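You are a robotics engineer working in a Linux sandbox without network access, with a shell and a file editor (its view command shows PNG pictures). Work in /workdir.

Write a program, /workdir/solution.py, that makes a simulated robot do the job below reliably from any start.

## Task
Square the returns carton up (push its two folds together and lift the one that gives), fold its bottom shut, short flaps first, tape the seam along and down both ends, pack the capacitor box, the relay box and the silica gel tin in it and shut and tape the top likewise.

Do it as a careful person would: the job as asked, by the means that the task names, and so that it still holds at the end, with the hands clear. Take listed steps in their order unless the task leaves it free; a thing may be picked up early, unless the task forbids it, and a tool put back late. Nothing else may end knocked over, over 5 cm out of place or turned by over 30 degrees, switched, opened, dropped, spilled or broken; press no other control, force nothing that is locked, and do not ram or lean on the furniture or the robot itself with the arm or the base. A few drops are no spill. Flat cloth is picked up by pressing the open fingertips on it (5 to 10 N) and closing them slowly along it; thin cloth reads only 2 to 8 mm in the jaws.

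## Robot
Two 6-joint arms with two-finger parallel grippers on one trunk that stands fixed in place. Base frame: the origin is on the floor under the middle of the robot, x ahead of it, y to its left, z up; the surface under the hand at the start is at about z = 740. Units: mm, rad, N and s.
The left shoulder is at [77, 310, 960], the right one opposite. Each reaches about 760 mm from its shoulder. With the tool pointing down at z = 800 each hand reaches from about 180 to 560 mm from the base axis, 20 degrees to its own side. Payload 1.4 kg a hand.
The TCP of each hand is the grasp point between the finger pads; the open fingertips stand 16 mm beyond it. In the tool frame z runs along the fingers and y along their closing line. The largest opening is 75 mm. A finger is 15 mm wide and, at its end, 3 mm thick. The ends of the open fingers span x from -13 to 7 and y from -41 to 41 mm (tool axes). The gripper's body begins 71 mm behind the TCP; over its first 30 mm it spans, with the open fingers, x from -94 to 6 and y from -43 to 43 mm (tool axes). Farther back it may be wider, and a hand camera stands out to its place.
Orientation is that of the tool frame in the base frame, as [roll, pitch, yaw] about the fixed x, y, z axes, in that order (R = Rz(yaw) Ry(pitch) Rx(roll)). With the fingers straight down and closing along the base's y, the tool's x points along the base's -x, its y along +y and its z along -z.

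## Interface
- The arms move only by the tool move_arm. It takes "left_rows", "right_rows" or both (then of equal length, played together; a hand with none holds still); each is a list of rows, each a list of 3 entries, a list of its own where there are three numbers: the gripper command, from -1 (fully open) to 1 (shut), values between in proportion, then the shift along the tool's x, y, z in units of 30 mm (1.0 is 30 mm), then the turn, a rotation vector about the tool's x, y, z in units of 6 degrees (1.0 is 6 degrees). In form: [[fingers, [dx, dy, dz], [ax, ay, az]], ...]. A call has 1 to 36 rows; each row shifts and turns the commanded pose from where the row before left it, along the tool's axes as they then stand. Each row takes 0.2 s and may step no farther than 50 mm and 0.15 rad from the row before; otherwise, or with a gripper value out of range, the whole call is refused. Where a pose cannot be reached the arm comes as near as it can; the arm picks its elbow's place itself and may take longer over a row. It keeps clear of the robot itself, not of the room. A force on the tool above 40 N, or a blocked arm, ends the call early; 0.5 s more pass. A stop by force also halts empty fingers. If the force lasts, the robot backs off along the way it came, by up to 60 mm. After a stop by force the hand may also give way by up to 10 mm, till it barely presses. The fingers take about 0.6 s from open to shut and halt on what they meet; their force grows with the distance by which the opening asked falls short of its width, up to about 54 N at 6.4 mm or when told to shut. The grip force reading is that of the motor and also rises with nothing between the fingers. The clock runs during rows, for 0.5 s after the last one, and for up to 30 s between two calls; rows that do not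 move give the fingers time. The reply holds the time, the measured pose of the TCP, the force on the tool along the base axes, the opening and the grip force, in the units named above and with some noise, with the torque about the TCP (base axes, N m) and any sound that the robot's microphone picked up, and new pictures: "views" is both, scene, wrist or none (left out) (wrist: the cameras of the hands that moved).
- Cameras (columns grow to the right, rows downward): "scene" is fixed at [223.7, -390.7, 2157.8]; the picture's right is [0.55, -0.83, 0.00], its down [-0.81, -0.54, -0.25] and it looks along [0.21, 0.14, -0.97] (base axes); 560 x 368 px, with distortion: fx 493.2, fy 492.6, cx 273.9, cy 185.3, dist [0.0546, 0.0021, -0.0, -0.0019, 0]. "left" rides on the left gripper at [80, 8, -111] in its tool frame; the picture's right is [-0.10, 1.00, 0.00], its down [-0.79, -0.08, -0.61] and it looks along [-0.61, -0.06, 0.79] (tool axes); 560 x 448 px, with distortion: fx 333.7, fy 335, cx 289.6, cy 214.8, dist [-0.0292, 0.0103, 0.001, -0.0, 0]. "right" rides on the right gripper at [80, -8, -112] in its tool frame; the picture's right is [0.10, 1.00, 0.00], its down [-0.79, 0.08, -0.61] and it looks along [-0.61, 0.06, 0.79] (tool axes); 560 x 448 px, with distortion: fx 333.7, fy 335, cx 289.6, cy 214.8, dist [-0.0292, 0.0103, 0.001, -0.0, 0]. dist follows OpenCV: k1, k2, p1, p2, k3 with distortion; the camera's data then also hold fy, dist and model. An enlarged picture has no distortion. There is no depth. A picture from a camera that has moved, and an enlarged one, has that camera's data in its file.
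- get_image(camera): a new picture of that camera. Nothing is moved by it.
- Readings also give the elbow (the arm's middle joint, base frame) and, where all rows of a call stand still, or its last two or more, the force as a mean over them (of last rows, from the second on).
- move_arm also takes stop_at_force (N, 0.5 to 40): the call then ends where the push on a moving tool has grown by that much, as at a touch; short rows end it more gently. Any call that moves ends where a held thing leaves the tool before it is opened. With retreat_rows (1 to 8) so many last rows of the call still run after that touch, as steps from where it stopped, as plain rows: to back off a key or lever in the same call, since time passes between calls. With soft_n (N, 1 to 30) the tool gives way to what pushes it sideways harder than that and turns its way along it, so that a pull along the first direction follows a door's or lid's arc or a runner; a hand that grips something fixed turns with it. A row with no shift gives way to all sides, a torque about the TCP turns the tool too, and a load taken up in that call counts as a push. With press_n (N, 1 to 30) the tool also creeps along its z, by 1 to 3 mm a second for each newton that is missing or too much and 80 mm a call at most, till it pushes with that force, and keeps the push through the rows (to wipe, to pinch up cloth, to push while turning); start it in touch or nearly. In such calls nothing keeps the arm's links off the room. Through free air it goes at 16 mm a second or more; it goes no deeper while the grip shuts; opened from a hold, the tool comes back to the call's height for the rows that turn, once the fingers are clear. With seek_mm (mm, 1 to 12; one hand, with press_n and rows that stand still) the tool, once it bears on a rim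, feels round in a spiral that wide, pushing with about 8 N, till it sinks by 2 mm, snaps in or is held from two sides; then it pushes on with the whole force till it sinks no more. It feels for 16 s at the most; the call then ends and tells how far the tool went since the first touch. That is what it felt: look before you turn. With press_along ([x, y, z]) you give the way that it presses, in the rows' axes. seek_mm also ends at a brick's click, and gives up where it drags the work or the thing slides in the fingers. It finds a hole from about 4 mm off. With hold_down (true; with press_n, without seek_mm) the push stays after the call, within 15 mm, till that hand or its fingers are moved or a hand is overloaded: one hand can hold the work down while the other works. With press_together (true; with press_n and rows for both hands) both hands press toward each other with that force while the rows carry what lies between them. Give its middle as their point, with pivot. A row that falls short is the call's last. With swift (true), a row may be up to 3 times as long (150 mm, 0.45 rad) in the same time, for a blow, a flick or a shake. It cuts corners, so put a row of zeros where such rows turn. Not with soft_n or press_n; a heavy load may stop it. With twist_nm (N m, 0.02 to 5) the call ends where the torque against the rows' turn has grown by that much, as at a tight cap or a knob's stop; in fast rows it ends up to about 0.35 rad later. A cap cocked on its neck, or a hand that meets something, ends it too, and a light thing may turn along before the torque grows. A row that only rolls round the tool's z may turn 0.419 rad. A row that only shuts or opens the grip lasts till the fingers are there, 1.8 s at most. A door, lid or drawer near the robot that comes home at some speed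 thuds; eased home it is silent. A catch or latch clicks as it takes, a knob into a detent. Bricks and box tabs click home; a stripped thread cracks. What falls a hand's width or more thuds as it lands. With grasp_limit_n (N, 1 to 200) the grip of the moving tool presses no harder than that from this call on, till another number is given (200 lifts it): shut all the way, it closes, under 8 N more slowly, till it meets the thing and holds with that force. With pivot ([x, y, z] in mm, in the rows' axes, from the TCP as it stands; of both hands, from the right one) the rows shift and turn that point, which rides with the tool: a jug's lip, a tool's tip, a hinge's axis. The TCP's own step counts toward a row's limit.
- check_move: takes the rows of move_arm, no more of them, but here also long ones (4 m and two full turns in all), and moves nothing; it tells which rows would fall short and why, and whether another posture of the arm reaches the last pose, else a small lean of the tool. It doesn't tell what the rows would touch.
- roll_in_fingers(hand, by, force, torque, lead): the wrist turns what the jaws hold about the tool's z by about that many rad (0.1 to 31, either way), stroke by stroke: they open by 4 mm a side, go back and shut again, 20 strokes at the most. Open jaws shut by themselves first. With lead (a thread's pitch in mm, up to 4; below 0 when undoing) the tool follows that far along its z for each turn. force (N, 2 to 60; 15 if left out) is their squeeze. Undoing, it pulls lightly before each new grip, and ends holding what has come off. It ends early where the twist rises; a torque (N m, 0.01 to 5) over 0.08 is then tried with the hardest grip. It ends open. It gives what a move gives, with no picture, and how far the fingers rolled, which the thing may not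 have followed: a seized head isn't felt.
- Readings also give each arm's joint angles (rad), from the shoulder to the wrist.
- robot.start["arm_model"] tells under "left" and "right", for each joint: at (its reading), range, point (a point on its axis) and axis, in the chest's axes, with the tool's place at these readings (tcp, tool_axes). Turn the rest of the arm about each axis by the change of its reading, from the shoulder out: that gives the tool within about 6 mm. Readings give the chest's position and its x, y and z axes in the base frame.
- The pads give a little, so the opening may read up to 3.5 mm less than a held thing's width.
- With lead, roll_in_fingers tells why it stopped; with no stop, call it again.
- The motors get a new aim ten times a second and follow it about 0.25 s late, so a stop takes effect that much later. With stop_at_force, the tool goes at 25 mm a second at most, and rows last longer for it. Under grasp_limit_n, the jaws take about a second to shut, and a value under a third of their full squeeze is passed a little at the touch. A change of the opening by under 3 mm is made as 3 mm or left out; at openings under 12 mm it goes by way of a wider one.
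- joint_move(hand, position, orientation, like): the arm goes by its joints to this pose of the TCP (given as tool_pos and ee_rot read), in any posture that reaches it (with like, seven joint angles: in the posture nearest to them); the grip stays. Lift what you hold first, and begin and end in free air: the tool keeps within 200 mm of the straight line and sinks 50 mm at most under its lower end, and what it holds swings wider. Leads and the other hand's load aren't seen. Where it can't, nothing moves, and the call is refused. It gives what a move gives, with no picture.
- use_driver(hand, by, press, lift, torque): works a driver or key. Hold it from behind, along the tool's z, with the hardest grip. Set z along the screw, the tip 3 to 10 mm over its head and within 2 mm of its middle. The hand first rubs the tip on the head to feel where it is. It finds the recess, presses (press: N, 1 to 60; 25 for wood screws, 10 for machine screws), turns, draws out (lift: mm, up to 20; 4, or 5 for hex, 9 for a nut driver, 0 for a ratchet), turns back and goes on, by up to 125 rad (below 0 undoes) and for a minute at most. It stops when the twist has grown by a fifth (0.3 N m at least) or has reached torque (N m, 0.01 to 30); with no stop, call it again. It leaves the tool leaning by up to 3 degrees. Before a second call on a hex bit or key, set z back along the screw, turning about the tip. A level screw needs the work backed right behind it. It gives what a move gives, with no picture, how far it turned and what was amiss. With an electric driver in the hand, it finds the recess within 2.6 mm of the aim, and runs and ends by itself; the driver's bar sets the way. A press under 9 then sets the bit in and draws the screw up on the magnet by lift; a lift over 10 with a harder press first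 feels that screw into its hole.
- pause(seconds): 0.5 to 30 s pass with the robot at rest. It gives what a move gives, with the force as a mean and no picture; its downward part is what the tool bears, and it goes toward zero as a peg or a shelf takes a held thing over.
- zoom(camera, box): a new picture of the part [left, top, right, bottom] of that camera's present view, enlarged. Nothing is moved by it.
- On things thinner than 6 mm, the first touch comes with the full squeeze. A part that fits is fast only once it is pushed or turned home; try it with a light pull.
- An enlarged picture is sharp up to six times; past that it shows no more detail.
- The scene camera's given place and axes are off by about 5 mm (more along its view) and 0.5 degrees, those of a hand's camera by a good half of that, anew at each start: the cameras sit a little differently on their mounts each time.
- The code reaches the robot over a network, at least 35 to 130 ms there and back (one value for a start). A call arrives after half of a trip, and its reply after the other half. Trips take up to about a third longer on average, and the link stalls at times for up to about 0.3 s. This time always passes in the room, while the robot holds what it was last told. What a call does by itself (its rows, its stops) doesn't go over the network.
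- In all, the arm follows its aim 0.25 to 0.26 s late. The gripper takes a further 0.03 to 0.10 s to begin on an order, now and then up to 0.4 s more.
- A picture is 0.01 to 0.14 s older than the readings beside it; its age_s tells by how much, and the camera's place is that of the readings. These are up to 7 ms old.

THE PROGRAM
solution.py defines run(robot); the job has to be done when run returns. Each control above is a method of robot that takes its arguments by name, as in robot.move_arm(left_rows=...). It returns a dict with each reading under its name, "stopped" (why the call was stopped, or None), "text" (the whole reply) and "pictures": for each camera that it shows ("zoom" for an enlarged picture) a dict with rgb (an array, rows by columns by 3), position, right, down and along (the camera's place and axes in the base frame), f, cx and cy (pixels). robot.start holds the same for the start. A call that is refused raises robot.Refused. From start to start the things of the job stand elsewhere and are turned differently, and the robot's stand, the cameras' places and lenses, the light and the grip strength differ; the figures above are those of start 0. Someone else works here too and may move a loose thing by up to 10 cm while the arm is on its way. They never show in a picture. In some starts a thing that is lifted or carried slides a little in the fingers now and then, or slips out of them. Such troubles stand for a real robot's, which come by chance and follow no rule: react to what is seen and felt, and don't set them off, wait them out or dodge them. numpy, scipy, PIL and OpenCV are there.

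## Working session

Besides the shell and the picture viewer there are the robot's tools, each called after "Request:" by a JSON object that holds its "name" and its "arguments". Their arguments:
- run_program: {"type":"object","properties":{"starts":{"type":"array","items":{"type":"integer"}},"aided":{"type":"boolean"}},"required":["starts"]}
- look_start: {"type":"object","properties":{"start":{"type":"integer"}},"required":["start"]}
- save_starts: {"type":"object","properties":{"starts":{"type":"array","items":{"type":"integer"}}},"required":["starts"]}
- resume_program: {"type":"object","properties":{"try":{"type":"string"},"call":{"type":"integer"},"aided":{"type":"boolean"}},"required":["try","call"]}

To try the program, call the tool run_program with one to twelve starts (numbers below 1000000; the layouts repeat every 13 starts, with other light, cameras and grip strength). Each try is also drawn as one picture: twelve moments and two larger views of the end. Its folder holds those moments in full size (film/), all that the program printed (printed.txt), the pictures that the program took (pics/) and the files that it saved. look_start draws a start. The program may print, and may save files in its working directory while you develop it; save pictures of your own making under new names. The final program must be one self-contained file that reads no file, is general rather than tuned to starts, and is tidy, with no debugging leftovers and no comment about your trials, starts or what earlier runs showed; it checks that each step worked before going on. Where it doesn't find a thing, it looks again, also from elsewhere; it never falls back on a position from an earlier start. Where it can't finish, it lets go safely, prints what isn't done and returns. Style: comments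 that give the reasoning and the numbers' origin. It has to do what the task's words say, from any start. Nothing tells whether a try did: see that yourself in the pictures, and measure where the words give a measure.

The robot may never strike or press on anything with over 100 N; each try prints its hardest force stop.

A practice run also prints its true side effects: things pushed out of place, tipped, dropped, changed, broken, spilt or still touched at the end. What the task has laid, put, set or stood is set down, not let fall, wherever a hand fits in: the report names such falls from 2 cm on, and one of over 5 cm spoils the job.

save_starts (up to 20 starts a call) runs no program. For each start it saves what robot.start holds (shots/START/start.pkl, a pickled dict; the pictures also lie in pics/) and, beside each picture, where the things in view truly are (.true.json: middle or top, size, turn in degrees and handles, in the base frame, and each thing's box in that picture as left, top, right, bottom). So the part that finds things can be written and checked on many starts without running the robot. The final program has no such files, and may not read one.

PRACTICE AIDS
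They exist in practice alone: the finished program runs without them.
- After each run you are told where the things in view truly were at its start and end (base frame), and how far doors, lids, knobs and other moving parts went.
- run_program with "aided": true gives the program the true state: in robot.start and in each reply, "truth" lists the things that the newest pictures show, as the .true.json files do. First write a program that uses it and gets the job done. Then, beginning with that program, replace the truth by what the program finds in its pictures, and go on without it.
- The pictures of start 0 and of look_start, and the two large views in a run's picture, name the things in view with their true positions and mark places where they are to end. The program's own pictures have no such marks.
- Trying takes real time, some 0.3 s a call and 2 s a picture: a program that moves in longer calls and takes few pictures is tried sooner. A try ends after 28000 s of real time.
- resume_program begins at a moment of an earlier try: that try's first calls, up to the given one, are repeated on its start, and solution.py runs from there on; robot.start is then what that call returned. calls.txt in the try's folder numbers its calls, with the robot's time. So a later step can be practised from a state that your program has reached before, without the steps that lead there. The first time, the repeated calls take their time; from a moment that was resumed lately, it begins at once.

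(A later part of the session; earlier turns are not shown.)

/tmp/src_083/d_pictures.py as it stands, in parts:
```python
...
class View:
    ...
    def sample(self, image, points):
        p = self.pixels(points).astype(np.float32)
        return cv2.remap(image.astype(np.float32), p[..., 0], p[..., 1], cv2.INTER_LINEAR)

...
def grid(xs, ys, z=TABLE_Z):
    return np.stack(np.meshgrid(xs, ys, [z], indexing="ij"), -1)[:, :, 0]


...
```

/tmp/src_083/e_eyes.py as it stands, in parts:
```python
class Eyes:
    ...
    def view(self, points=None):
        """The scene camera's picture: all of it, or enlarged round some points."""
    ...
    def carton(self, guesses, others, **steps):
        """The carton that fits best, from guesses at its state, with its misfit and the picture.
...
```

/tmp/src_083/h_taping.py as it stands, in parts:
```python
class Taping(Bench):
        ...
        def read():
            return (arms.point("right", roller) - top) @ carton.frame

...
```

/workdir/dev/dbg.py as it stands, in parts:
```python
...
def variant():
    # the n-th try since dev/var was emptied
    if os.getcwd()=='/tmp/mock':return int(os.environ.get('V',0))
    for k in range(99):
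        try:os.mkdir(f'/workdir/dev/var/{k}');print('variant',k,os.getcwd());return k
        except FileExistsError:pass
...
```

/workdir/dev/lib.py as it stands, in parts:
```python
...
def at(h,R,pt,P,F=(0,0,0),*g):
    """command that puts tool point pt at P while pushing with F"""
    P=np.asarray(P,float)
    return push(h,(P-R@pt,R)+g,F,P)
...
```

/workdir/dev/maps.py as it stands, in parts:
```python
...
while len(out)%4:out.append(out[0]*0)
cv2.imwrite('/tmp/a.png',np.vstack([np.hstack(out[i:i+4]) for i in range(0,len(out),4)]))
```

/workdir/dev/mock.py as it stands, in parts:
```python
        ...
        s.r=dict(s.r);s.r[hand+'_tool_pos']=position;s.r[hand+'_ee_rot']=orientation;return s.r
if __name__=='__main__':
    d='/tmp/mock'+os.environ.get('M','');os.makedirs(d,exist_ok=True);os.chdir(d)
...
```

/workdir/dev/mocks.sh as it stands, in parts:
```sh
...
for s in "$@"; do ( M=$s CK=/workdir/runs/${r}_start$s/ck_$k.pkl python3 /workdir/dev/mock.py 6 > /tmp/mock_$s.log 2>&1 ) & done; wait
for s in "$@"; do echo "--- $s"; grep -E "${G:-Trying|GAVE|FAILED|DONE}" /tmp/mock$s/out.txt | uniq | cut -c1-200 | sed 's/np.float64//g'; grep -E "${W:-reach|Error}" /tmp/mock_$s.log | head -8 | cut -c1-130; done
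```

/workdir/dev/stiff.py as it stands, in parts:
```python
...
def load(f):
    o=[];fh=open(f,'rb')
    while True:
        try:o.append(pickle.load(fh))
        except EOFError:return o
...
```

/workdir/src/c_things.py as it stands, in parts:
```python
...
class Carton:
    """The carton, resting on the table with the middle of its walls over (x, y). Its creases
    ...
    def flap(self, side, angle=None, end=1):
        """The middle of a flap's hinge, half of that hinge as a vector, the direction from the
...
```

Request:
{"name": "resume_program", "arguments": {"try": "083_start88", "call": 82, "aided": true}}

```text
start 88: the program ran to its end; ended at 472 s after 100 calls; force stops 0; side effects: none; picture: runs/085_start88/film.png
truly, at the start (base frame, mm): returns carton middle [425.0, -95.0, 742.0], turned -68.0 degrees; capacitor box middle [579.0, 131.0, 769.0], turned 138.0 degrees; returns carton inside top [383.0, -112.0, 828.0], turned -68.0 degrees; relay box middle [448.0, 200.0, 766.0], turned -92.0 degrees; silica gel tin middle [369.0, 128.0, 771.0], turned -112.0 degrees; returns carton left bottom flap middle [328.0, -96.0, 749.0], turned to 0.0 degrees (shut 90.0, open 0.0); returns carton front bottom flap middle [337.0, -130.0, 742.0], turned to 0.0 degrees (shut 90.0, open 0.0); returns carton left wall middle [412.0, -63.0, 749.0], turned to 2.0 degrees (shut 90.0, open 0.0); returns carton back bottom flap middle [400.0, -288.0, 752.0], turned to 0.0 degrees (shut 90.0, open 0.0); returns carton back wall middle [487.0, -253.0, 752.0], turned to 178.0 degrees (shut 90.0, open 0.0); returns carton left top flap middle [495.0, -30.0, 749.0], turned to 0.0 degrees (shut 90.0, open 0.0); returns carton front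 top flap middle [512.0, -61.0, 742.0], turned to 0.0 degrees (shut 90.0, open 0.0); returns carton back top flap middle [574.0, -219.0, 752.0], turned to 0.0 degrees (shut 90.0, open 0.0); returns board middle [446.0, 200.0, 744.0], turned -92.0 degrees
truly, at the end (base frame, mm): returns carton middle [356.0, -202.0, 876.0], turned -84.0 degrees; capacitor box middle [579.0, 131.0, 769.0], turned 138.0 degrees; returns carton inside top [442.0, -192.0, 921.0], turned -84.0 degrees; relay box middle [448.0, 200.0, 766.0], turned -92.0 degrees; silica gel tin middle [369.0, 128.0, 771.0], turned -112.0 degrees; returns carton front bottom flap middle [357.0, -202.0, 970.0], turned to 1.3 degrees (shut 90.0, open 0.0); returns carton right bottom flap middle [452.0, -274.0, 924.0], turned to 88.9 degrees (shut 90.0, open 0.0); returns carton right wall middle [455.0, -317.0, 876.0], turned to 87.7 degrees (shut 90.0, open 0.0); returns carton right top flap middle [455.0, -316.0, 787.0], turned to 1.1 degrees (shut 90.0, open 0.0); returns carton back bottom flap middle [495.0, -193.0, 953.0], turned to 53.0 degrees (shut 90.0, open 0.0); returns carton front top flap middle [357.0, -202.0, 783.0], turned to 1.7 degrees (shut 90.0, open 0.0); returns carton left bottom flap middle [432.0, -117.0, 925.0], turned to 87.4 degrees (shut 90.0, open 0.0); returns board middle [446.0, 200.0, 744.0], turned -92.0 degrees; returns carton back wall middle [529.0, -190.0, 876.0], turned to 92.3 degrees (shut 90.0, open 0.0); returns carton left wall middle [429.0, -74.0, 876.0], turned to 87.7 degrees (shut 90.0, open 0.0); red tape gun middle [499.0, -525.0, 769.0], turned -14.0 degrees
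truly, parts that move: returns carton left bottom flap turns from 90 (shut) to 0 (open) degrees: 0 at the start, -18.6 to 124 on the way, 87.4 at the end; returns carton front bottom flap turns from 90 (shut) to 0 (open) degrees: 0 at the start, -10.7 to 17.1 on the way, 1.3 at the end; returns carton left wall turns from 90 (shut) to 0 (open) degrees: 2 at the start, 2 to 126.2 on the way, 87.7 at the end; returns carton back bottom flap turns from 90 (shut) to 0 (open) degrees: 0 at the start, -6.2 to 90.2 on the way, 53 at the end; returns carton back wall turns from 90 (shut) to 0 (open) degrees: 178 at the start, 53.8 to 178 on the way, 92.3 at the end; returns carton left top flap turns from 90 (shut) to 0 (open) degrees: 0 at the start, 0 to 0.7 on the way, 0.7 at the end; returns carton front top flap turns from 90 (shut) to 0 (open) degrees: 0 at the start, -5.2 to 4.1 on the way, 1.7 at the end; returns carton back top flap turns from 90 (shut) to 0 (open) degrees: 0 at the start, -4.8 to 3.7 on the way, -0.7 at the end
```

```bash
cd /workdir; grep -vE 'fit v|back_off' runs/085_start88/out.txt | sed 's/np.float64//g' | cut -c1-170 | tail -n +13 | head -60
```

```text
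  look t=234 C(458,-196,y5,p90,s83)
   T  [ 367 -197  876] y5 t90 mid=[ 454. -197.] LBF=-5 LW=85
   grip (3, 0, -30, -1, -24) 17.466014408666496
   grip (1, 0, 30, 1, 0) 33.69992777435167
  take_flaps:128 t=243 | l [457 -78 976] e=[0 1 1] F=[0 0 0] w=56.1 | r [ 480 -317  974] e=[1 1 0] F=[-1 -1  1] w=56.4
  take_flaps:129 t=246 | l [455 -70 971] e=[-2 10 -5] F=[-1  2  0] w=2.7 | r [ 481 -325  974] e=[ 2 -7 -1] F=[ 0 -2  0] w=2.7
  twist:169 t=249 | l [469 -57 973] e=[-6 10 -7] F=[-1  3 -3] w=2.7 | r [ 452 -308  980] e=[ 7 -3  0] F=[0 0 0] w=2.7
   T  [ 376 -241  881] y-7 t89 mid=[ 452. -200.] LBF=-17 LW=126
  twist:171 t=268 | l [447 -62 971] e=[-3 10 -4] F=[3 0 5] w=2.7 | r [ 474 -317  976] e=[ 3 -6  1] F=[ 0 -1 -1] w=2.7
   T  [ 360 -204  878] y5 t90 mid=[ 447. -200.] LBF=-18 LW=88
  leave_flaps:137 t=269 | l [449 -69 974] e=[-1  4 -2] F=[ 0  1 -1] w=29.9 | r [ 474 -312  975] e=[ 2 -2  1] F=[-1 -1  0] w=29.6
  leave_flaps:138 t=271 | l [ 431  -73 1039] e=[ 0  2 -2] F=[ 0  0 -1] w=29.9 | r [ 453 -313 1039] e=[ 1 -1 -1] F=[1 0 1] w=29.6
  look t=274 C(451,-193,y6,p90,s84)
   T  [ 360 -197  876] y6 t90 mid=[ 447. -194.] LBF=-6 LW=86
   grip {'left': array([ 0., 10., 40.]), 'right': array([ 0., 20., 30.])} {'left': array([75., 20., 30.]), 'right': array([90., 10., 30.])} [7, 10]
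  fold_short_flaps:310 t=289 | l [ 445 -138  894] e=[ 5 -9  6] F=[ 2 -3  3] | r [ 466 -253  891] e=[3 5 3] F=[-1  0  3]
   T  [ 364 -206  876] y6 t90 mid=[ 451. -200.] LBF=124 LW=88 RBF=120
  fold_short_flaps:312 t=313 | l [ 438 -120  976] e=[-1  0 -2] F=[ 0 -1 -1] | r [ 464 -266  978] e=[1 1 0] F=[-4  1 -1]
   T  [ 363 -205  876] y6 t90 mid=[ 450. -199.] LBF=75 LW=88 RBF=73
  look t=316 C(454,-199,y6,p90,s86)
   T  [ 363 -205  876] y6 t90 mid=[ 450. -199.] LBF=75 LW=88 RBF=73
      folded 3 [0.  0.  0.  0.  0.  0.  0.  0.  0.  0.  0.2 0.9 0.9 0.3 0.1 0.2 0.2] [1 1 1 1 1 1 1 1 1 1 1 1 1 0 0 0 0]
      folded 1 [0.  0.1 0.1 0.1 0.  0.  0.  0.  0.  0.  0.4 1.9 2.1 0.8 0.2 0.1 0.1] [1 1 1 1 1 1 1 1 1 1 1 1 1 0 0 0 0]
== 5 fold the bottom's long flaps call=121 t=316 real=229 cpu=10
  take_flaps:128 t=324 | l [ 533 -108  989] e=[-1  1 -1] F=[-2  1  1] w=56.4
  take_flaps:129 t=327 | l [ 533 -109  989] e=[-1  1 -1] F=[-2  0  0] w=2.7
  bend_far_flap:338 t=339 | r [ 431 -139  914] e=[3 0 4] F=[0 0 3]
  bend:326 t=342 | l [ 483 -114  967] e=[-3  0 -2] F=[0 0 1] w=2.7
   T  KBF=48 [ 362 -206  876] y5 t89 mid=[ 449. -202.] LBF=98 LW=88 RBF=101
  bend_far_flap:340 t=344 | r [ 428 -139  967] e=[ 1  1 -1] F=[ 1  0 -1]
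  bend:326 t=346 | l [ 474 -117  958] e=[-3 -1  2] F=[1 0 1] w=2.7
   T  KBF=62 [ 362 -207  876] y5 t87 mid=[ 449. -203.] LBF=87 LW=88 RBF=89
   grip right 0 [ 0. 15. -8. 45.] 12.07553243496309
  press_flap:350 t=362 | r [ 402 -245  926] e=[-26  -2   1] F=[-8 -2  5]
   T  KBF=64 [ 394 -204  877] y13 t90 mid=[ 479. -187.] FBF=17 FTF=-5 LBF=87 LW=88 RBF=89
  leave_flaps:137 t=363 | l [ 484 -111  962] e=[6 4 5] F=[1 1 2] w=29.9
  leave_flaps:138 t=365 | l [456 -55 971] e=[1 0 6] F=[ 1 -1  0] w=29.9
   grip left 2 [ 0. 69. -8. 96.] 12.536113966687967
   | stopped in row 25 (left hand): the arm was blocked; the commanded pose is now the measured one
  press_flap:350 STOP t=377 | l [ 539 -121 1046] e=[0 0 0] F=[2 2 3] w=2.7
   T  KBF=36 [ 445 -202  906] y25 t90 mid=[ 525. -167.] FBF=5 LBF=84 LW=89 RBF=88
Trying to fold the bottom's long flaps: a long flap does not go flat.
  let_go:40 t=378 | l [ 530 -119 1022] e=[-10   2 -22] F=[-1  1  2] w=17.7
  look t=394 C(528,-156,y28,p90,s88)
   T  KBF=35 [ 445 -194  876] y28 t90 mid=[ 523. -155.] FBF=4 LBF=84 LW=89 RBF=88
  shove C(450,-190,y5,p90,s88) -> C(450,-190,y5,p90,s88) [(array([-124.,  -67.,  151.]), array([ 0.8,  0. , -0.6])), (array([124., -67., 151.]), array([-0.6,  0.7, -0.4])
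  slide:185 t=413 | l [412 -80 894] e=[-4  4 -6] F=[-2  5  0] | r [ 521 -298  892] e=[  0 -16  -7] F=[ 3 -5  0]
  slide:190 t=414 | l [412 -80 894] e=[-4  4 -6] F=[-4  4  0] | r [ 521 -298  892] e=[  0 -16  -7] F=[ 3 -5  0]
  slide:190 t=416 | l [403 -78 892] e=[-4  5 -8] F=[-1  3  0] | r [ 498 -303  892] e=[ -1 -15  -7] F=[ 2 -5  0]
  slide:190 t=417 | l [396 -76 893] e=[-4  5 -7] F=[-2  4  1] | r [ 477 -308  893] e=[  1 -15  -6] F=[ 2 -5  0]
  slide:190 t=418 | l [391 -75 894] e=[-2  5 -7] F=[-1  3  1] | r [ 453 -312  893] e=[  0 -16  -5] F=[ 2 -5 -2]
  slide:190 t=420 | l [383 -75 895] e=[-3  5 -6] F=[-3  4 -1] | r [ 431 -315  892] e=[  0 -16  -5] F=[ 2 -5  0]
  slide:190 t=421 | l [379 -74 895] e=[-2  5 -6] F=[1 3 0] | r [ 409 -318  894] e=[  0 -16  -4] F=[ 2 -5 -1]
  slide:190 t=423 | l [374 -74 896] e=[-1  5 -4] F=[-2  4  0] | r [ 386 -319  893] e=[ -2 -16  -3] F=[ 1 -4 -1]
  slide:190 t=424 | l [373 -74 895] e=[-1  5 -4] F=[-2  4  0] | r [ 386 -319  892] e=[ -3 -15  -3] F=[ 0 -4  0]
  slide:199 t=425 | l [374 -75 894] e=[-1  5 -4] F=[0 5 1] | r [ 387 -319  892] e=[ -2 -15  -3] F=[ 1 -4  0]
  slide:203 t=427 | l [371 -46 893] e=[-1  0 -1] F=[ 0  0 -1] | r [ 383 -353  893] e=[-7 -6  2] F=[-1  2  0]
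  look t=431 C(454,-196,y4,p90,s88)
   T  KBF=35 [ 363 -199  876] y4 t90 mid=[ 450. -195.] FBF=4 LBF=84 LW=89 RBF=88
   grip right 0 [ 0. 33. -8. 45.] 12.986193502714771
```

```bash
cd /workdir; awk '/def bend_|def press_flap|def fold_long_flaps/{p=1} /def tip_over/{exit} p' /tmp/src_081/g_folding.py; for s in 079_start57 079_start60 079_start62 081_start66 081_start71 081_start77; do echo "--- $s"; awk '/^== 5/{p=1} /^== 7/{p=0} p' runs/$s/out.txt | grep -E '^   T|Trying|^==' | sed -E 's/\[[^]]*\]//g; s/mid=|t90|t89//g; s/ +/ /g' | head -9 | cut -c1-110; done
```

```text
--- 079_start57
== 5 fold the bottom's far flap call=75 t=195 real=414 cpu=9
 T KBF=50 y3 LBF=102 LW=88 RBF=103
 T KBF=76 y1 t82 FTF=-9 LBF=95 LW=88 RBF=89
 T KBF=53 y2 LBF=89 LW=92 RBF=86
 T KBF=44 y3 LBF=89 LW=92 RBF=85
== 6 fold the bottom's near flap call=95 t=249 real=539 cpu=10
 T KBF=42 y5 t94 FBF=50 LBF=88 LTF=-24 LW=91 RBF=88
 T KBF=42 y4 FBF=45 LBF=88 LTF=-10 LW=89 RBF=88
 T KBF=42 y-1 FBF=29 LBF=87 LTF=-10 LW=89 RBF=88
--- 079_start60
== 5 fold the bottom's far flap call=75 t=200 real=401 cpu=9
 T KBF=49 y5 LBF=96 LW=88 RBF=100
 T KBF=78 y4 t84 FTF=-6 LBF=90 LW=88 RBF=90
 T KBF=52 y5 LBF=88 LW=90 RBF=87
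 T KBF=45 y5 LBF=87 LW=90 RBF=86
== 6 fold the bottom's near flap call=95 t=252 real=521 cpu=10
 T KBF=44 y7 FBF=80 LBF=89 LW=90 RBF=89
 T KBF=44 y6 FBF=48 LBF=88 LW=89 RBF=88
 T KBF=44 y7 FBF=46 LBF=88 LW=89 RBF=88
--- 079_start62
== 5 fold the bottom's far flap call=93 t=218 real=475 cpu=11
 T KBF=50 y4 LBF=97 LW=88 RBF=100
 T KBF=80 y3 t82 FTF=-6 LBF=89 LW=88 RBF=90
 T KBF=52 y5 t88 LBF=86 LW=88 RBF=88
 T KBF=46 y4 LBF=86 LW=88 RBF=88
== 6 fold the bottom's near flap call=113 t=269 real=586 cpu=12
 T KBF=44 y5 FBF=81 FTF=6 LBF=89 LW=89 RBF=89
 T KBF=44 y4 FBF=46 LBF=88 LW=89 RBF=87
 T KBF=44 y4 FBF=46 LBF=87 LW=89 RBF=87
--- 081_start66
== 5 fold the bottom's far flap call=243 t=508 real=650 cpu=36
 T KBF=4 y9 LBF=96 LW=89 RBF=98
 T KBF=46 y11 t88 LBF=86 LW=88 RBF=88
 T KBF=58 y10 t86 LBF=87 LW=88 RBF=89
 T KBF=38 y10 LBF=83 LW=88 RBF=89
 T KBF=31 y8 LBF=82 LW=88 RBF=88
 T KBF=31 y8 LBF=82 LW=88 RBF=88
== 6 fold the bottom's near flap call=267 t=566 real=723 cpu=37
 T KBF=30 y9 LBF=82 LW=88 RBF=88
--- 081_start71
== 5 fold the bottom's far flap call=97 t=216 real=273 cpu=17
Trying to fold the bottom's far flap: an arm was stopped on its way.
 T y8 LBF=75 LW=88
 T y6 LBF=75 LW=88 RBF=75
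 T y8 LBF=103 LW=88 RBF=107
 T KBF=47 y8 LBF=85 LW=88 RBF=89
 T KBF=61 y8 LBF=87 LW=88 RBF=89
 T KBF=39 y5 LBF=84 LW=88 RBF=89
 T KBF=34 y2 LBF=83 LW=88 RBF=89
--- 081_start77
== 5 fold the bottom's far flap call=86 t=192 real=260 cpu=16
 T y7 LBF=105 LW=88 RBF=105
 T KBF=46 y8 LBF=86 LW=88 RBF=88
 T KBF=60 y6 LBF=87 LW=88 RBF=89
 T KBF=40 y5 LBF=84 LW=88 RBF=88
 T KBF=38 y3 LBF=84 LW=88 RBF=88
 T KBF=32 y3 LBF=82 LW=88 RBF=88
== 6 fold the bottom's near flap call=110 t=248 real=339 cpu=18
 T KBF=32 y9 LBF=82 LW=88 RBF=88
```

```bash
cd /workdir; grep -n "def " /tmp/src_081/g_folding.py | tail -22; awk '/a short flap stands open/{p=1;next} /def tip_over/{exit} p' /tmp/src_081/g_folding.py;  for s in 081_start66 081_start71 081_start77; do echo "--- $s"; awk '/^== 6/{p=1} /^== 8/{p=0} p' runs/$s/out.txt | grep -E '^   T|Trying|^==|near|press' | sed -E 's/ +/ /g' | head -12 | cut -c1-150; done
```

```text
97:    def take_flaps(self, grips):
107:    def mind_flaps(self, hands):
110:    def leave_flaps(self, hands, grip=0.2):
116:    def twist(self, farthest):
133:        def poses(carton, up=5.0):
144:    def true_up(self):
151:    def stand_up(self):
186:    def fold_short_flaps(self):
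196:        def state(angle):
199:        def pose(hand, stance, angle, off=3.0):
205:        def stance(hand, headings, slants, stages):
216:        def poses(angle, off=3.0, turned=1.0):
230:    def fold_long_flap(self, side):
240:        def bend(*angles):
243:        def back_of_fingers(heading, height):
248:        def fingertip(stance, height, force=0.0):
276:    def tip_over(self):
292:        def frame(t):
295:        def pose(hand, stance, where, t, out, force=0.0):
301:        def room(hand, options, where, t, out):
312:        def poses(*stage):
324:    def turn_over(self):

    def fold_long_flap(self, side):
        """The left hand takes a long flap by its left corner and bends it in. For the first one, the
        right hand holds the short flaps down with the back of its fingers meanwhile. From 62 degrees
        on, the lower jaw would meet the wall, so the right fingertip takes over and presses it flat."""
        if self.carton.flaps[side]:
            return
        self.bring(FOLD_SPOTS)
        arms, carton, s = self.arms, self.carton, 1 if side == FAR else -1
        grip = (103 * s, -74 * s, -s)

        def bend(*angles):
            arms.move(*[{"left": carton.bent(side, angle).pinch(side, *grip)} for angle in angles], step=12)

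        def back_of_fingers(heading, height):
            # Leaning by 39 degrees, the fingers' sloping backs lie level across both flaps.
            R = down(carton.yaw + heading, 39, 0, 180)
            return place("right", R, vec(-53, 0, -25), carton.at(0, -38, carton.top() - 6 + height))

        def fingertip(stance, height, force=0.0):
            return tip("right", down(carton.yaw + stance[0], *stance[1:]), carton.at(35, 40 * s, carton.top() + height), -force * Z)

        self.take_flaps({"left": (side, *grip)})
        if side == FAR:
            swept = [b for angle in (0, 16, 32, 48) for b in carton.bent(FAR, angle).boxes()[6:7]]
            heading = arms.easiest("right", range(92, 50, -6), lambda o: [back_of_fingers(o, up) for up in (48, -12)],
                                   self.others() + swept, 1, 15)
            arms.travel({"right": back_of_fingers(heading, 48)}, self.boxes(), {"right": 1})
            arms.move({"right": back_of_fingers(heading, -12)}, step=7)
        bend(*range(8, 49, 8))
        if side == FAR:
            arms.move({"right": back_of_fingers(heading, 45)}, step=10)
        bend(55, 62)
        self.carton = carton.bent(LEFT, 88).bent(RIGHT, 88).bent(side, 62)
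        left_half = box(carton.at(-250, 0, 300), (400, 600, 600), carton.frame)
        stance = arms.easiest("right", itertools.product((60, 90, 30, 0), (25, 35, 15, 45), (0, 15, -15)),
                              lambda stance: [fingertip(stance, height) for height in (70, 0)],
                              self.others() + self.carton.bent(side, 90).boxes() + [left_half], 1, 15)
        arms.travel({"right": fingertip(stance, 70)}, self.boxes(), {"right": 1})
        arms.move({"right": fingertip(stance, 26, 1)}, step=8)
        self.leave_flaps(["left"], 0.5)
        arms.move({"right": fingertip(stance, 0, 11)}, step=5)
        arms.wait(12)
        arms.move({"right": fingertip(stance, 70)}, step=10)
        self.carton = self.carton.bent(side, 51)
        self.look(skew=3)

--- 081_start66
== 6 fold the bottom's near flap call=267 t=566 real=723 cpu=37
 T KBF=30 [ 349 -205 876] y9 t90 mid=[ 435. -195.] LBF=82 LW=88 RBF=88
 T KBF=25 [ 335 -201 877] y-1 t90 mid=[ 422. -203.] FBF=28 LBF=84 LW=90 RBF=85
 T KBF=25 [ 336 -164 890] y-8 t90 mid=[ 422. -176.] FBF=22 LBF=84 LW=90 RBF=114
 T KBF=25 [ 336 -164 890] y-9 t90 mid=[ 422. -178.] FBF=22 LBF=84 LW=90 RBF=84
 T KBF=25 [423 -31 878] y4 t90 mid=[510. -25.] FBF=12 LBF=84 LW=90 RBF=84
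== 7 tape the bottom call=300 t=630 real=810 cpu=43
 T KBF=25 [ 372 -242 876] y41 t90 mid=[ 438. -185.] FBF=12 LBF=84 LW=90 RBF=85
 T KBF=24 [ 370 -242 876] y42 t90 mid=[ 435. -184.] FBF=7 LBF=108 LW=90 RBF=84
Trying to tape the bottom: the flaps do not go flat.
 T KBF=23 [ 362 -235 876] y41 t90 mid=[ 428. -178.] FBF=8 LBF=84 LW=90 RBF=83
 T KBF=23 [ 358 -235 876] y42 t90 mid=[ 422. -176.] FBF=7 LBF=107 LW=90 RBF=83
--- 081_start71
== 6 fold the bottom's near flap call=151 t=326 real=409 cpu=24
 T KBF=34 [ 359 -194 876] y7 t90 mid=[ 446. -187.] LBF=82 LW=88 RBF=88
 T KBF=27 [ 368 -197 876] y8 t90 mid=[ 454. -187.] FBF=60 LBF=89 LW=88 RBF=87
 T KBF=27 [ 367 -197 876] y8 t90 mid=[ 453. -187.] FBF=90 LBF=90 LW=88 RBF=90
 T KBF=27 [ 366 -198 876] y8 t90 mid=[ 452. -188.] FBF=53 LBF=89 LW=88 RBF=87
 T KBF=27 [ 366 -198 876] y8 t90 mid=[ 452. -188.] FBF=53 LBF=89 LW=88 RBF=87
== 7 tape the bottom call=185 t=396 real=493 cpu=27
 T KBF=27 [ 378 -237 876] y40 t90 mid=[ 446. -182.] FBF=52 LBF=88 LW=89 RBF=87
 T KBF=34 [ 402 -216 876] y38 t90 mid=[ 471. -163.] FBF=61 LBF=88 LW=90 RBF=88
Trying to tape the bottom: the roller has lost its way on the carton.
 T KBF=31 [ 347 -259 876] y10 t90 mid=[ 433. -245.] FBF=50 LW=89 RBF=87
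 T [ 343 -275 876] y14 t90 mid=[ 428. -255.] FBF=50 LBF=88 LW=89 RBF=87
--- 081_start77
== 6 fold the bottom's near flap call=110 t=248 real=339 cpu=18
 T KBF=32 [ 362 -199 876] y9 t90 mid=[ 448. -189.] LBF=82 LW=88 RBF=88
 T KBF=26 [ 360 -202 876] y9 t90 mid=[ 446. -191.] FBF=61 LBF=89 LW=88 RBF=87
 T KBF=26 [ 359 -203 876] y9 t90 mid=[ 445. -192.] FBF=90 LBF=90 LW=88 RBF=90
 T KBF=26 [ 359 -203 876] y9 t90 mid=[ 445. -192.] FBF=53 LBF=89 LW=88 RBF=87
 T KBF=26 [ 359 -203 876] y9 t90 mid=[ 445. -192.] FBF=53 LBF=89 LW=88 RBF=87
== 7 tape the bottom call=140 t=308 real=410 cpu=21
 T KBF=26 [ 375 -240 876] y43 t90 mid=[ 440. -182.] FBF=52 LBF=88 LW=89 RBF=87
Trying to tape the bottom: the tape gun is not in the hand.
 T KBF=26 [ 375 -240 876] y43 t90 mid=[ 440. -182.] FBF=52 LBF=88 LW=89 RBF=87
Trying to tape the bottom: the tape gun is not in the hand.
 T KBF=26 [ 375 -240 876] y43 t90 mid=[ 440. -182.] FBF=52 LBF=88 LW=89 RBF=87
```

```bash
cd /workdir; for s in 081_start77 081_start66; do echo "--- $s"; awk '/^== 5/{p=1} /^== 7/{p=0} p' runs/$s/out.txt | grep -vE 'fit v|slide|back_off' | sed -E 's/ +/ /g' | cut -c1-130 | head -34; done
```

```text
--- 081_start77
== 5 fold the bottom's far flap call=86 t=192 real=260 cpu=16
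 take_flaps:103 t=200 | l [ 535 -112 990] e=[-1 0 0] F=[-2 2 0] w=55.9
 take_flaps:104 t=201 | l [ 536 -112 989] e=[-1 0 -1] F=[0 0 0] w=2.7
 fold_long_flap:257 t=208 | r [ 434 -142 915] e=[1 1 5] F=[-1 1 3]
 T [ 372 -210 876] y7 t90 mid=[ 459. -203.] LBF=105 LW=88 RBF=105
 bend:241 t=211 | l [ 491 -117 970] e=[0 1 1] F=[ 3 -3 1] w=2.7
 fold_long_flap:260 t=213 | r [ 433 -142 969] e=[0 1 1] F=[1 0 0]
 T KBF=46 [ 370 -210 877] y8 t90 mid=[ 456. -200.] LBF=86 LW=88 RBF=88
 bend:241 t=215 | l [ 480 -119 961] e=[-2 -1 4] F=[ 0 -1 3] w=2.7
 fold_long_flap:268 t=223 | r [ 514 -233 959] e=[11 1 5] F=[4 0 3]
 T KBF=60 [ 363 -209 876] y6 t90 mid=[ 450. -203.] LBF=87 LW=88 RBF=89
 leave_flaps:113 t=224 | l [ 480 -119 961] e=[-1 -1 4] F=[0 0 2] w=18.9
 leave_flaps:114 t=226 | l [463 -65 966] e=[ 1 -1 2] F=[ 2 -1 0] w=18.9
 fold_long_flap:270 t=228 | r [ 508 -237 935] e=[11 6 18] F=[-2 -3 21]
 T KBF=40 [ 322 -172 877] y5 t90 mid=[ 409. -167.] LBF=84 LW=88 RBF=88
 fold_long_flap:272 t=243 | r [ 504 -234 1000] e=[ 1 -1 2] F=[-2 0 -1]
 T KBF=38 [ 319 -170 875] y3 t89 mid=[ 406. -169.] LBF=84 LW=88 RBF=88
 look t=248 C(411,-172,y4,p90,s89)
 T KBF=32 [ 322 -172 876] y3 t90 mid=[ 409. -171.] LBF=82 LW=88 RBF=88
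== 6 fold the bottom's near flap call=110 t=248 real=339 cpu=18
 shove C(450,-190,y5,p90,s89) -> C(450,-190,y5,p90,s89) [(array([-124., 0., 151.]), array([ 0.8, 0. , -0.6])), (array([124., 0., 1
 look t=264 C(447,-191,y9,p90,s89)
 T KBF=32 [ 362 -199 876] y9 t90 mid=[ 448. -189.] LBF=82 LW=88 RBF=88
 take_flaps:103 t=272 | l [ 346 -117 990] e=[-2 1 0] F=[-2 1 0] w=56.3
 take_flaps:104 t=274 | l [ 347 -117 990] e=[0 1 0] F=[1 0 0] w=2.5
 bend:241 t=277 | l [ 411 -114 993] e=[18 -4 23] F=[ 0 3 10] w=3.8
 bend:241 t=279 | l [ 403 -110 963] e=[ 1 -1 6] F=[0 0 2] w=2.7
 fold_long_flap:268 t=284 | r [ 414 -231 961] e=[1 1 7] F=[-2 -1 12]
 T KBF=26 [ 360 -202 876] y9 t90 mid=[ 446. -191.] FBF=61 LBF=89 LW=88 RBF=87
 leave_flaps:113 t=285 | l [ 402 -108 957] e=[0 1 1] F=[-1 1 1] w=18.7
 leave_flaps:114 t=287 | l [407 -51 963] e=[0 1 0] F=[ 1 -1 -1] w=18.7
 fold_long_flap:270 t=289 | r [ 419 -231 935] e=[10 7 13] F=[-1 0 21]
 T KBF=26 [ 359 -203 876] y9 t90 mid=[ 445. -192.] FBF=90 LBF=90 LW=88 RBF=90
 fold_long_flap:272 t=304 | r [ 415 -231 1000] e=[1 0 1] F=[-2 0 -2]
--- 081_start66
== 5 fold the bottom's far flap call=243 t=508 real=650 cpu=36
 take_flaps:103 t=515 | l [ 526 -113 990] e=[-1 -1 1] F=[-2 2 0] w=56.0
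 take_flaps:104 t=518 | l [ 526 -114 990] e=[-1 -1 0] F=[ 0 -1 0] w=2.4
 fold_long_flap:257 t=525 | r [ 426 -145 918] e=[1 1 8] F=[0 0 4]
 T KBF=4 [ 355 -223 876] y9 t90 mid=[ 441. -211.] LBF=96 LW=89 RBF=98
 bend:241 t=528 | l [ 474 -121 957] e=[ -7 -1 -11] F=[0 1 0] w=2.8
 fold_long_flap:260 t=530 | r [ 424 -146 972] e=[0 1 5] F=[ 0 -1 -1]
 T KBF=46 [ 359 -223 878] y11 t88 mid=[ 445. -209.] LBF=86 LW=88 RBF=88
 bend:241 t=532 | l [ 469 -124 953] e=[-4 -2 -3] F=[-1 1 2] w=2.8
 fold_long_flap:268 t=540 | r [ 508 -232 963] e=[9 2 9] F=[ 2 -1 4]
 T KBF=58 [ 359 -222 878] y10 t86 mid=[ 445. -210.] LBF=87 LW=88 RBF=89
 leave_flaps:113 t=542 | l [ 470 -123 954] e=[-3 -1 -2] F=[-1 -1 0] w=18.4
 leave_flaps:114 t=543 | l [450 -69 962] e=[ 0 -1 -1] F=[ 1 -1 -1] w=18.4
 fold_long_flap:270 t=546 | r [ 507 -238 933] e=[14 6 16] F=[ 1 -1 12]
 T KBF=38 [ 324 -223 876] y10 t90 mid=[ 410. -211.] LBF=83 LW=88 RBF=89
 fold_long_flap:272 t=561 | r [ 500 -236 1002] e=[ 1 -2 3] F=[0 0 0]
 T KBF=31 [ 313 -223 876] y8 t90 mid=[ 400. -214.] LBF=82 LW=88 RBF=88
 look t=566 C(410,-212,y9,p90,s86)
 T KBF=31 [ 313 -223 876] y8 t90 mid=[ 400. -214.] LBF=82 LW=88 RBF=88
== 6 fold the bottom's near flap call=267 t=566 real=723 cpu=37
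 shove C(450,-190,y5,p90,s86) -> C(450,-190,y5,p90,s86) [(array([-124., 0., 151.]), array([ 0.8, 0. , -0.6])), (array([124., 0., 1
 look t=586 C(445,-193,y9,p90,s86)
 T KBF=30 [ 349 -205 876] y9 t90 mid=[ 435. -195.] LBF=82 LW=88 RBF=88
 take_flaps:103 t=593 | l [ 343 -115 988] e=[-2 0 -1] F=[-2 1 0] w=56.0
 take_flaps:104 t=596 | l [ 344 -116 989] e=[ 0 -1 0] F=[0 0 0] w=2.4
 bend:241 t=599 | l [ 395 -113 989] e=[ 4 -6 19] F=[-4 1 9] w=4.0
 bend:241 t=601 | l [ 407 -113 986] e=[ 8 -7 28] F=[-2 1 14] w=5.2
 fold_long_flap:268 t=606 | r [ 410 -233 958] e=[0 1 4] F=[0 0 1]
 T KBF=25 [ 335 -201 877] y-1 t90 mid=[ 422. -203.] FBF=28 LBF=84 LW=90 RBF=85
 leave_flaps:113 t=608 | l [ 404 -112 977] e=[ 5 -5 20] F=[-1 -1 10] w=19.2
 leave_flaps:114 t=609 | l [405 -53 972] e=[ 0 -4 8] F=[ 0 -2 5] w=18.8
 fold_long_flap:270 t=611 | r [ 409 -235 927] e=[4 5 5] F=[0 1 3]
 T KBF=25 [ 336 -164 890] y-8 t90 mid=[ 422. -176.] FBF=22 LBF=84 LW=90 RBF=114
 fold_long_flap:272 t=627 | r [ 411 -234 1003] e=[0 0 3] F=[-1 0 0]
```

```bash
cd /workdir; export OMP_NUM_THREADS=1; cat > /tmp/ds.py <<'E'
import sys,os;sys.path.insert(0,'/workdir/dev')
from dbg import *
def dataset(lo=76):
    out=[]
    for fn in sorted(glob.glob('/workdir/runs/*/out.txt')):
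        if int(fn[14:17])<lo:continue
        L=open(fn).read().split('\n');fits=[];step=0
        for i,l in enumerate(L):
            if l.startswith('=='):step=int(l.split()[1]);sname=l
            m=re.match(r'   fit (v\d+_fit) (C\(.*\)) ([\d.]+)',l)
            if m:fits.append(m.groups())
            m=re.match(r'  look t=\d+ (C\((-?\d+),(-?\d+),y(-?\d+),p90,s(\d+)\))',l)
            if m and L[i+1].startswith('   T') and step>=3:
                f=[x for x in fits if x[1]==m.group(1)]
                if not f:continue
                tr={k:float(v) for k,v in re.findall(r'(\w+)=(-?\d+)(?: |$)',L[i+1]+' ')}
                top='top' in sname or 'pack' in sname or 'gun' in sname
                if 'turn' in sname:continue
                e='T' if top else 'B'
                ang=[tr.get(k+e+'F',0) for k in 'FRKL']
                x,y,yaw,sk=map(float,m.groups()[1:])
                out.append((fn[:-7]+f[-1][0]+'.pkl',Carton(x,y,yaw,90,sk,under=SHUT if top else OPEN),ang,top,tr.get('LW',90)))
    return out
if __name__=='__main__':
    D=dataset();print(len(D))
    seen=set();sel=[]
    for d in D:
        k=(d[0][14:17],)+tuple(np.int32(np.array(d[2])/12))
        if k not in seen and max(d[2])>10:seen.add(k);sel.append(d)
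    print(len(sel))
    ims=[]
    for f,c,ang,top,lw in sel[-20:]:
        v=pickle.load(open(f,'rb'))
        P=c.at(0,0,c.top()+30)+grid(np.arange(-135.,135),np.arange(-160.,160),0)@[-c.v,c.u,Z]
        im=np.uint8(v.sample(v.rgb,P))[:,:,::-1].copy();cv2.putText(im,f[14:25]+str(np.int32(ang)),(2,12),0,.45,(0,255,255),1);ims.append(im)
    while len(ims)%5:ims.append(0*ims[0])
    cv2.imwrite('/tmp/a.png',np.vstack([np.hstack(ims[i:i+5]) for i in range(0,len(ims),5)]))
E
python3 /tmp/ds.py
```

```text
452
32
```

View /tmp/a.png

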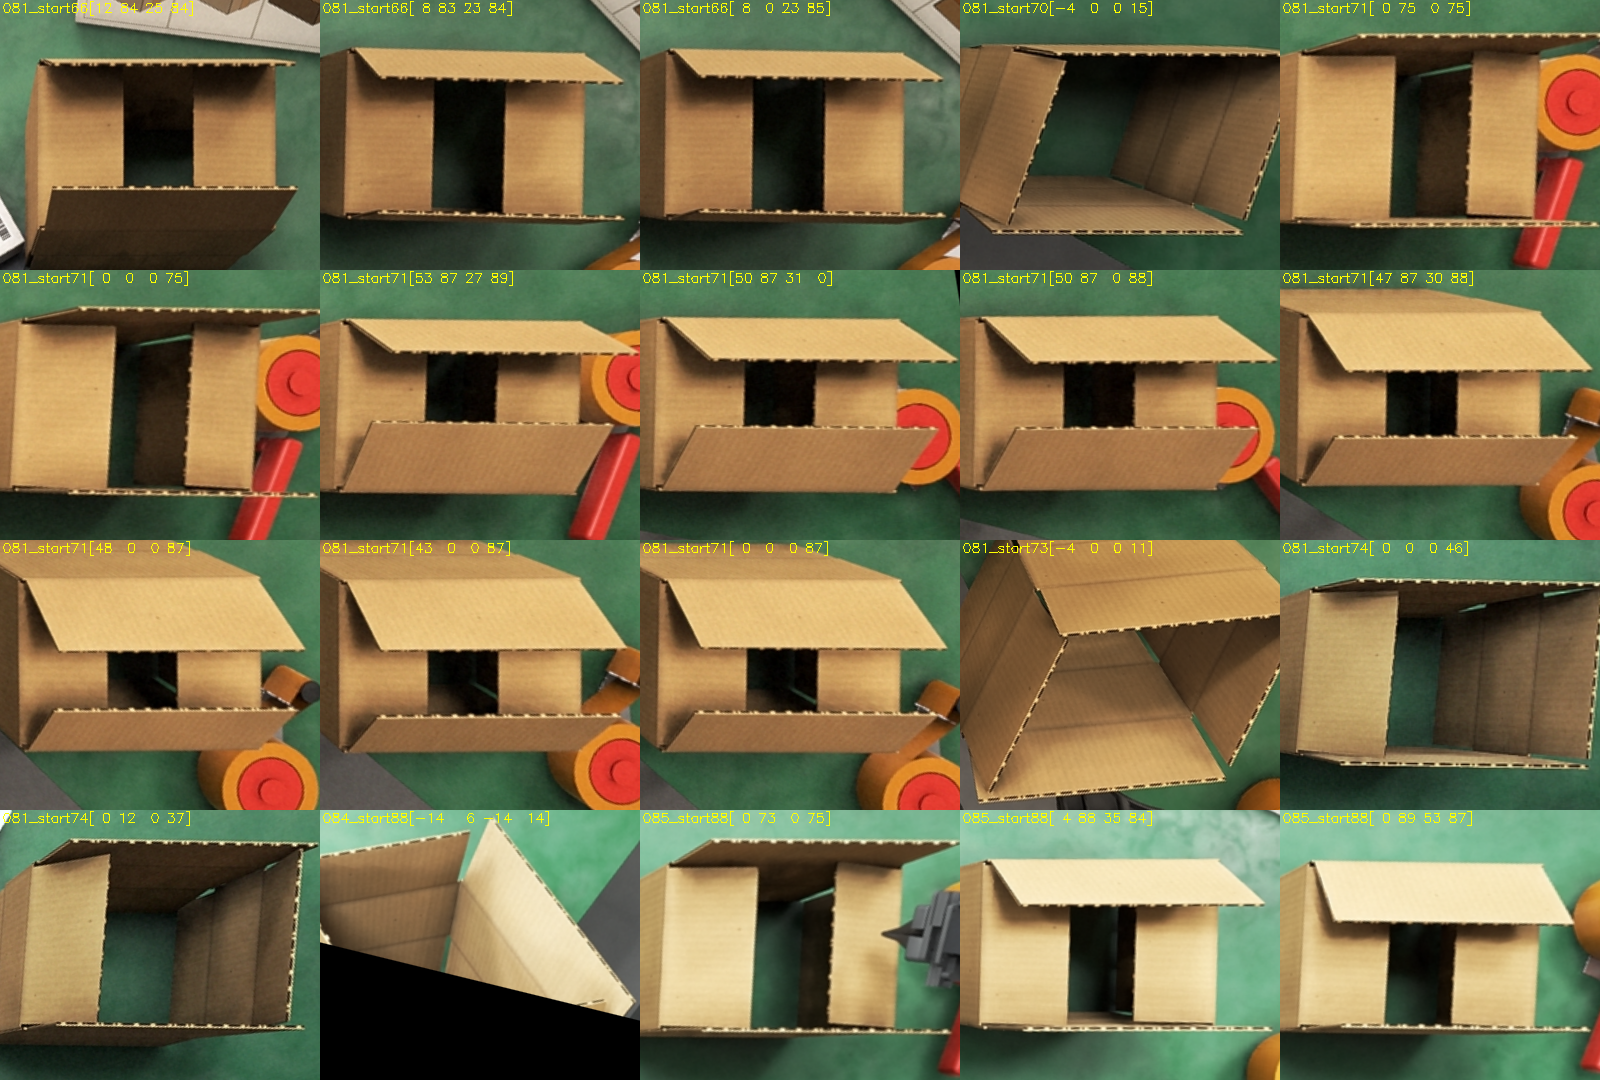

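```bash
cd /workdir; export OMP_NUM_THREADS=1; cat > /tmp/fa.py <<'E'
import sys;sys.path.insert(0,'/tmp')
from ds import *
def flap_angle(view, carton, side, dbg=False):
    angles = np.arange(20, 91, 2)
    inward = carton.flap(side, 0)[3]
    edges = np.array([hinge + 85 * out + np.linspace(-0.75, 0.75, 25)[:, None] * half for a in angles for hinge, half, out, _ in [carton.flap(side, a)]])
    tones = view.tones()
    face, edge, beyond = (view.sample(tones, edges + by * inward) for by in (-6, 0, 5))
    step = np.percentile(np.maximum(np.abs(face - beyond), np.abs(face - edge)).max(-1), 35, 1)
    lit = np.percentile(face[..., 2], 30, 1)
    if dbg:print(step.round(1)[::2],lit.round(1)[::2],sep='\n')
    step *= lit > -0.6
    return int(angles[step.argmax()]) * (step.max() > 0.2),step.max()
D=[d for d in dataset(78) if abs(d[4]-90)<14 and abs(d[1].skew-d[4])<8]
seen=set()
for f,c,ang,top,lw in D:
    k=(f[14:25],)+tuple(np.int32(np.array(ang)/10))
    if k in seen:continue
    seen.add(k)
    v=pickle.load(open(f,'rb'))
    r=[flap_angle(v,c,s) for s in range(4)]
    if max(ang)>15 or max(a for a,b in r)>0:print(f[14:30],np.int32(ang),[a for a,b in r],np.round([b for a,b in r],1))
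E
python3 /tmp/fa.py | sed 's/np.int64//g'
```

```text
079_start57/v015 [ 0 76  0 78] [(0), (78), (0), (60)] [0.  1.6 0.  0.9]
079_start57/v017 [ 0 85 44 89] [(0), (90), (42), (90)] [0.  2.  1.8 1.1]
079_start57/v019 [29 88 42 87] [(36), (0), (42), (0)] [0.3 0.  1.8 0. ]
079_start57/v030 [29  0 45 88] [(0), (0), (40), (82)] [0.  0.  0.8 0.3]
079_start57/v043 [10 89 45 88] [(20), (76), (44), (0)] [0.3 0.4 1.1 0.1]
079_start57/v046 [ 0  0 45 88] [(20), (0), (42), (72)] [0.3 0.1 0.9 0.4]
079_start60/v015 [ 0 73  0 78] [(0), (78), (0), (78)] [0.  1.7 0.  0.9]
079_start60/v017 [ 0 86 45 87] [(0), (88), (46), (66)] [0.  1.7 1.5 0.9]
079_start60/v019 [46 88 44 88] [(48), (0), (44), (0)] [0.2 0.1 1.6 0. ]
079_start60/v027 [90 90 89 90] [(56), (20), (40), (0)] [0.7 0.6 0.6 0. ]
079_start60/v049 [ 0 69  0 70] [(0), (70), (0), (74)] [0.  1.  0.  0.4]
079_start60/v051 [47 86  0 88] [(0), (24), (48), (58)] [0.1 0.6 1.6 0.4]
079_start60/v060 [50 88 53 88] [(62), (20), (52), (0)] [0.3 0.2 1.1 0. ]
079_start60/v068 [90 90 90 90] [(56), (22), (44), (0)] [0.6 0.5 0.7 0. ]
079_start62/v017 [ 0 73  0 75] [(0), (84), (0), (64)] [0.  1.  0.  1.7]
079_start62/v019 [ 0 88 46 86] [(0), (90), (44), (90)] [0.  0.6 1.7 1.5]
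079_start62/v021 [46 87 44 87] [(48), (0), (44), (0)] [0.3 0.1 1.7 0. ]
079_start62/v029 [90 90 90 90] [(54), (20), (48), (0)] [0.6 0.5 0.5 0. ]
081_start66/v038 [ 0 73  0 62] [(0), (76), (0), (62)] [0.  1.6 0.  1.3]
081_start66/v040 [ 0 88 31 82] [(0), (90), (32), (88)] [0.  1.3 2.1 1.4]
081_start66/v046 [12 84 25 84] [(0), (0), (26), (0)] [0.  0.1 2.  0. ]
081_start66/v051 [ 8 83 23 84] [(0), (90), (24), (78)] [0.  2.4 1.4 1. ]
081_start66/v057 [ 8  0 23 85] [(0), (90), (24), (80)] [0.  2.1 1.5 1. ]
081_start71/v018 [ 0 75  0 75] [(0), (78), (0), (50)] [0.  1.4 0.  1.4]
081_start71/v020 [ 0  0  0 75] [(0), (78), (0), (44)] [0.  1.4 0.  1.4]
081_start71/v027 [ 0 89 34 83] [(0), (90), (36), (72)] [0.  1.5 1.5 1.4]
081_start71/v031 [53 87 27 89] [(0), (0), (28), (0)] [0.2 0.1 1.7 0. ]
081_start71/v039 [50 87 31  0] [(50), (0), (30), (0)] [0.3 0.  1.5 0. ]
081_start71/v042 [50 87  0 88] [(50), (0), (32), (0)] [0.3 0.  1.4 0. ]
081_start71/v044 [47 87 30 88] [(46), (0), (32), (0)] [0.4 0.  0.8 0. ]
081_start71/v060 [48  0  0 87] [(50), (0), (38), (0)] [0.4 0.  0.6 0. ]
081_start71/v081 [ 0  0  0 87] [(44), (0), (32), (0)] [0.4 0.  0.6 0. ]
081_start73/v015 [ 0  0  0 15] [(20), (0), (0), (0)] [0.4 0.1 0.  0. ]
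081_start74/v027 [ 0  0  0 46] [(0), (0), (0), (56)] [0.  0.  0.  0.8]
081_start74/v058 [ 0 12  0 37] [(0), (0), (0), (40)] [0.  0.  0.  0.8]
081_start74/v068 [ 0 12  0 45] [(0), (0), (0), (88)] [0.  0.  0.  0.7]
081_start77/v017 [ 0 76  0 75] [(0), (80), (0), (72)] [0.  1.  0.  2.1]
081_start77/v019 [ 0 88 32 82] [(0), (90), (34), (86)] [0.  1.2 2.  1.6]
081_start77/v023 [53 87 26 89] [(72), (0), (28), (0)] [0.3 0.1 2.2 0. ]
082_start79/v015 [0 0 0 0] [(0), (20), (0), (0)] [0.  0.3 0.  0. ]
082_start79/v019 [-12   0   0   0] [(0), (22), (0), (0)] [0.  0.3 0.  0. ]
085_start88/v021 [ 0 73  0 75] [(0), (76), (0), (52)] [0.  1.9 0.  0.9]
085_start88/v025 [ 4 88 35 84] [(0), (90), (36), (76)] [0.  2.  1.2 1.2]
085_start88/v029 [ 0 89 53 87] [(0), (90), (52), (88)] [0.  0.5 1.7 1. ]
```

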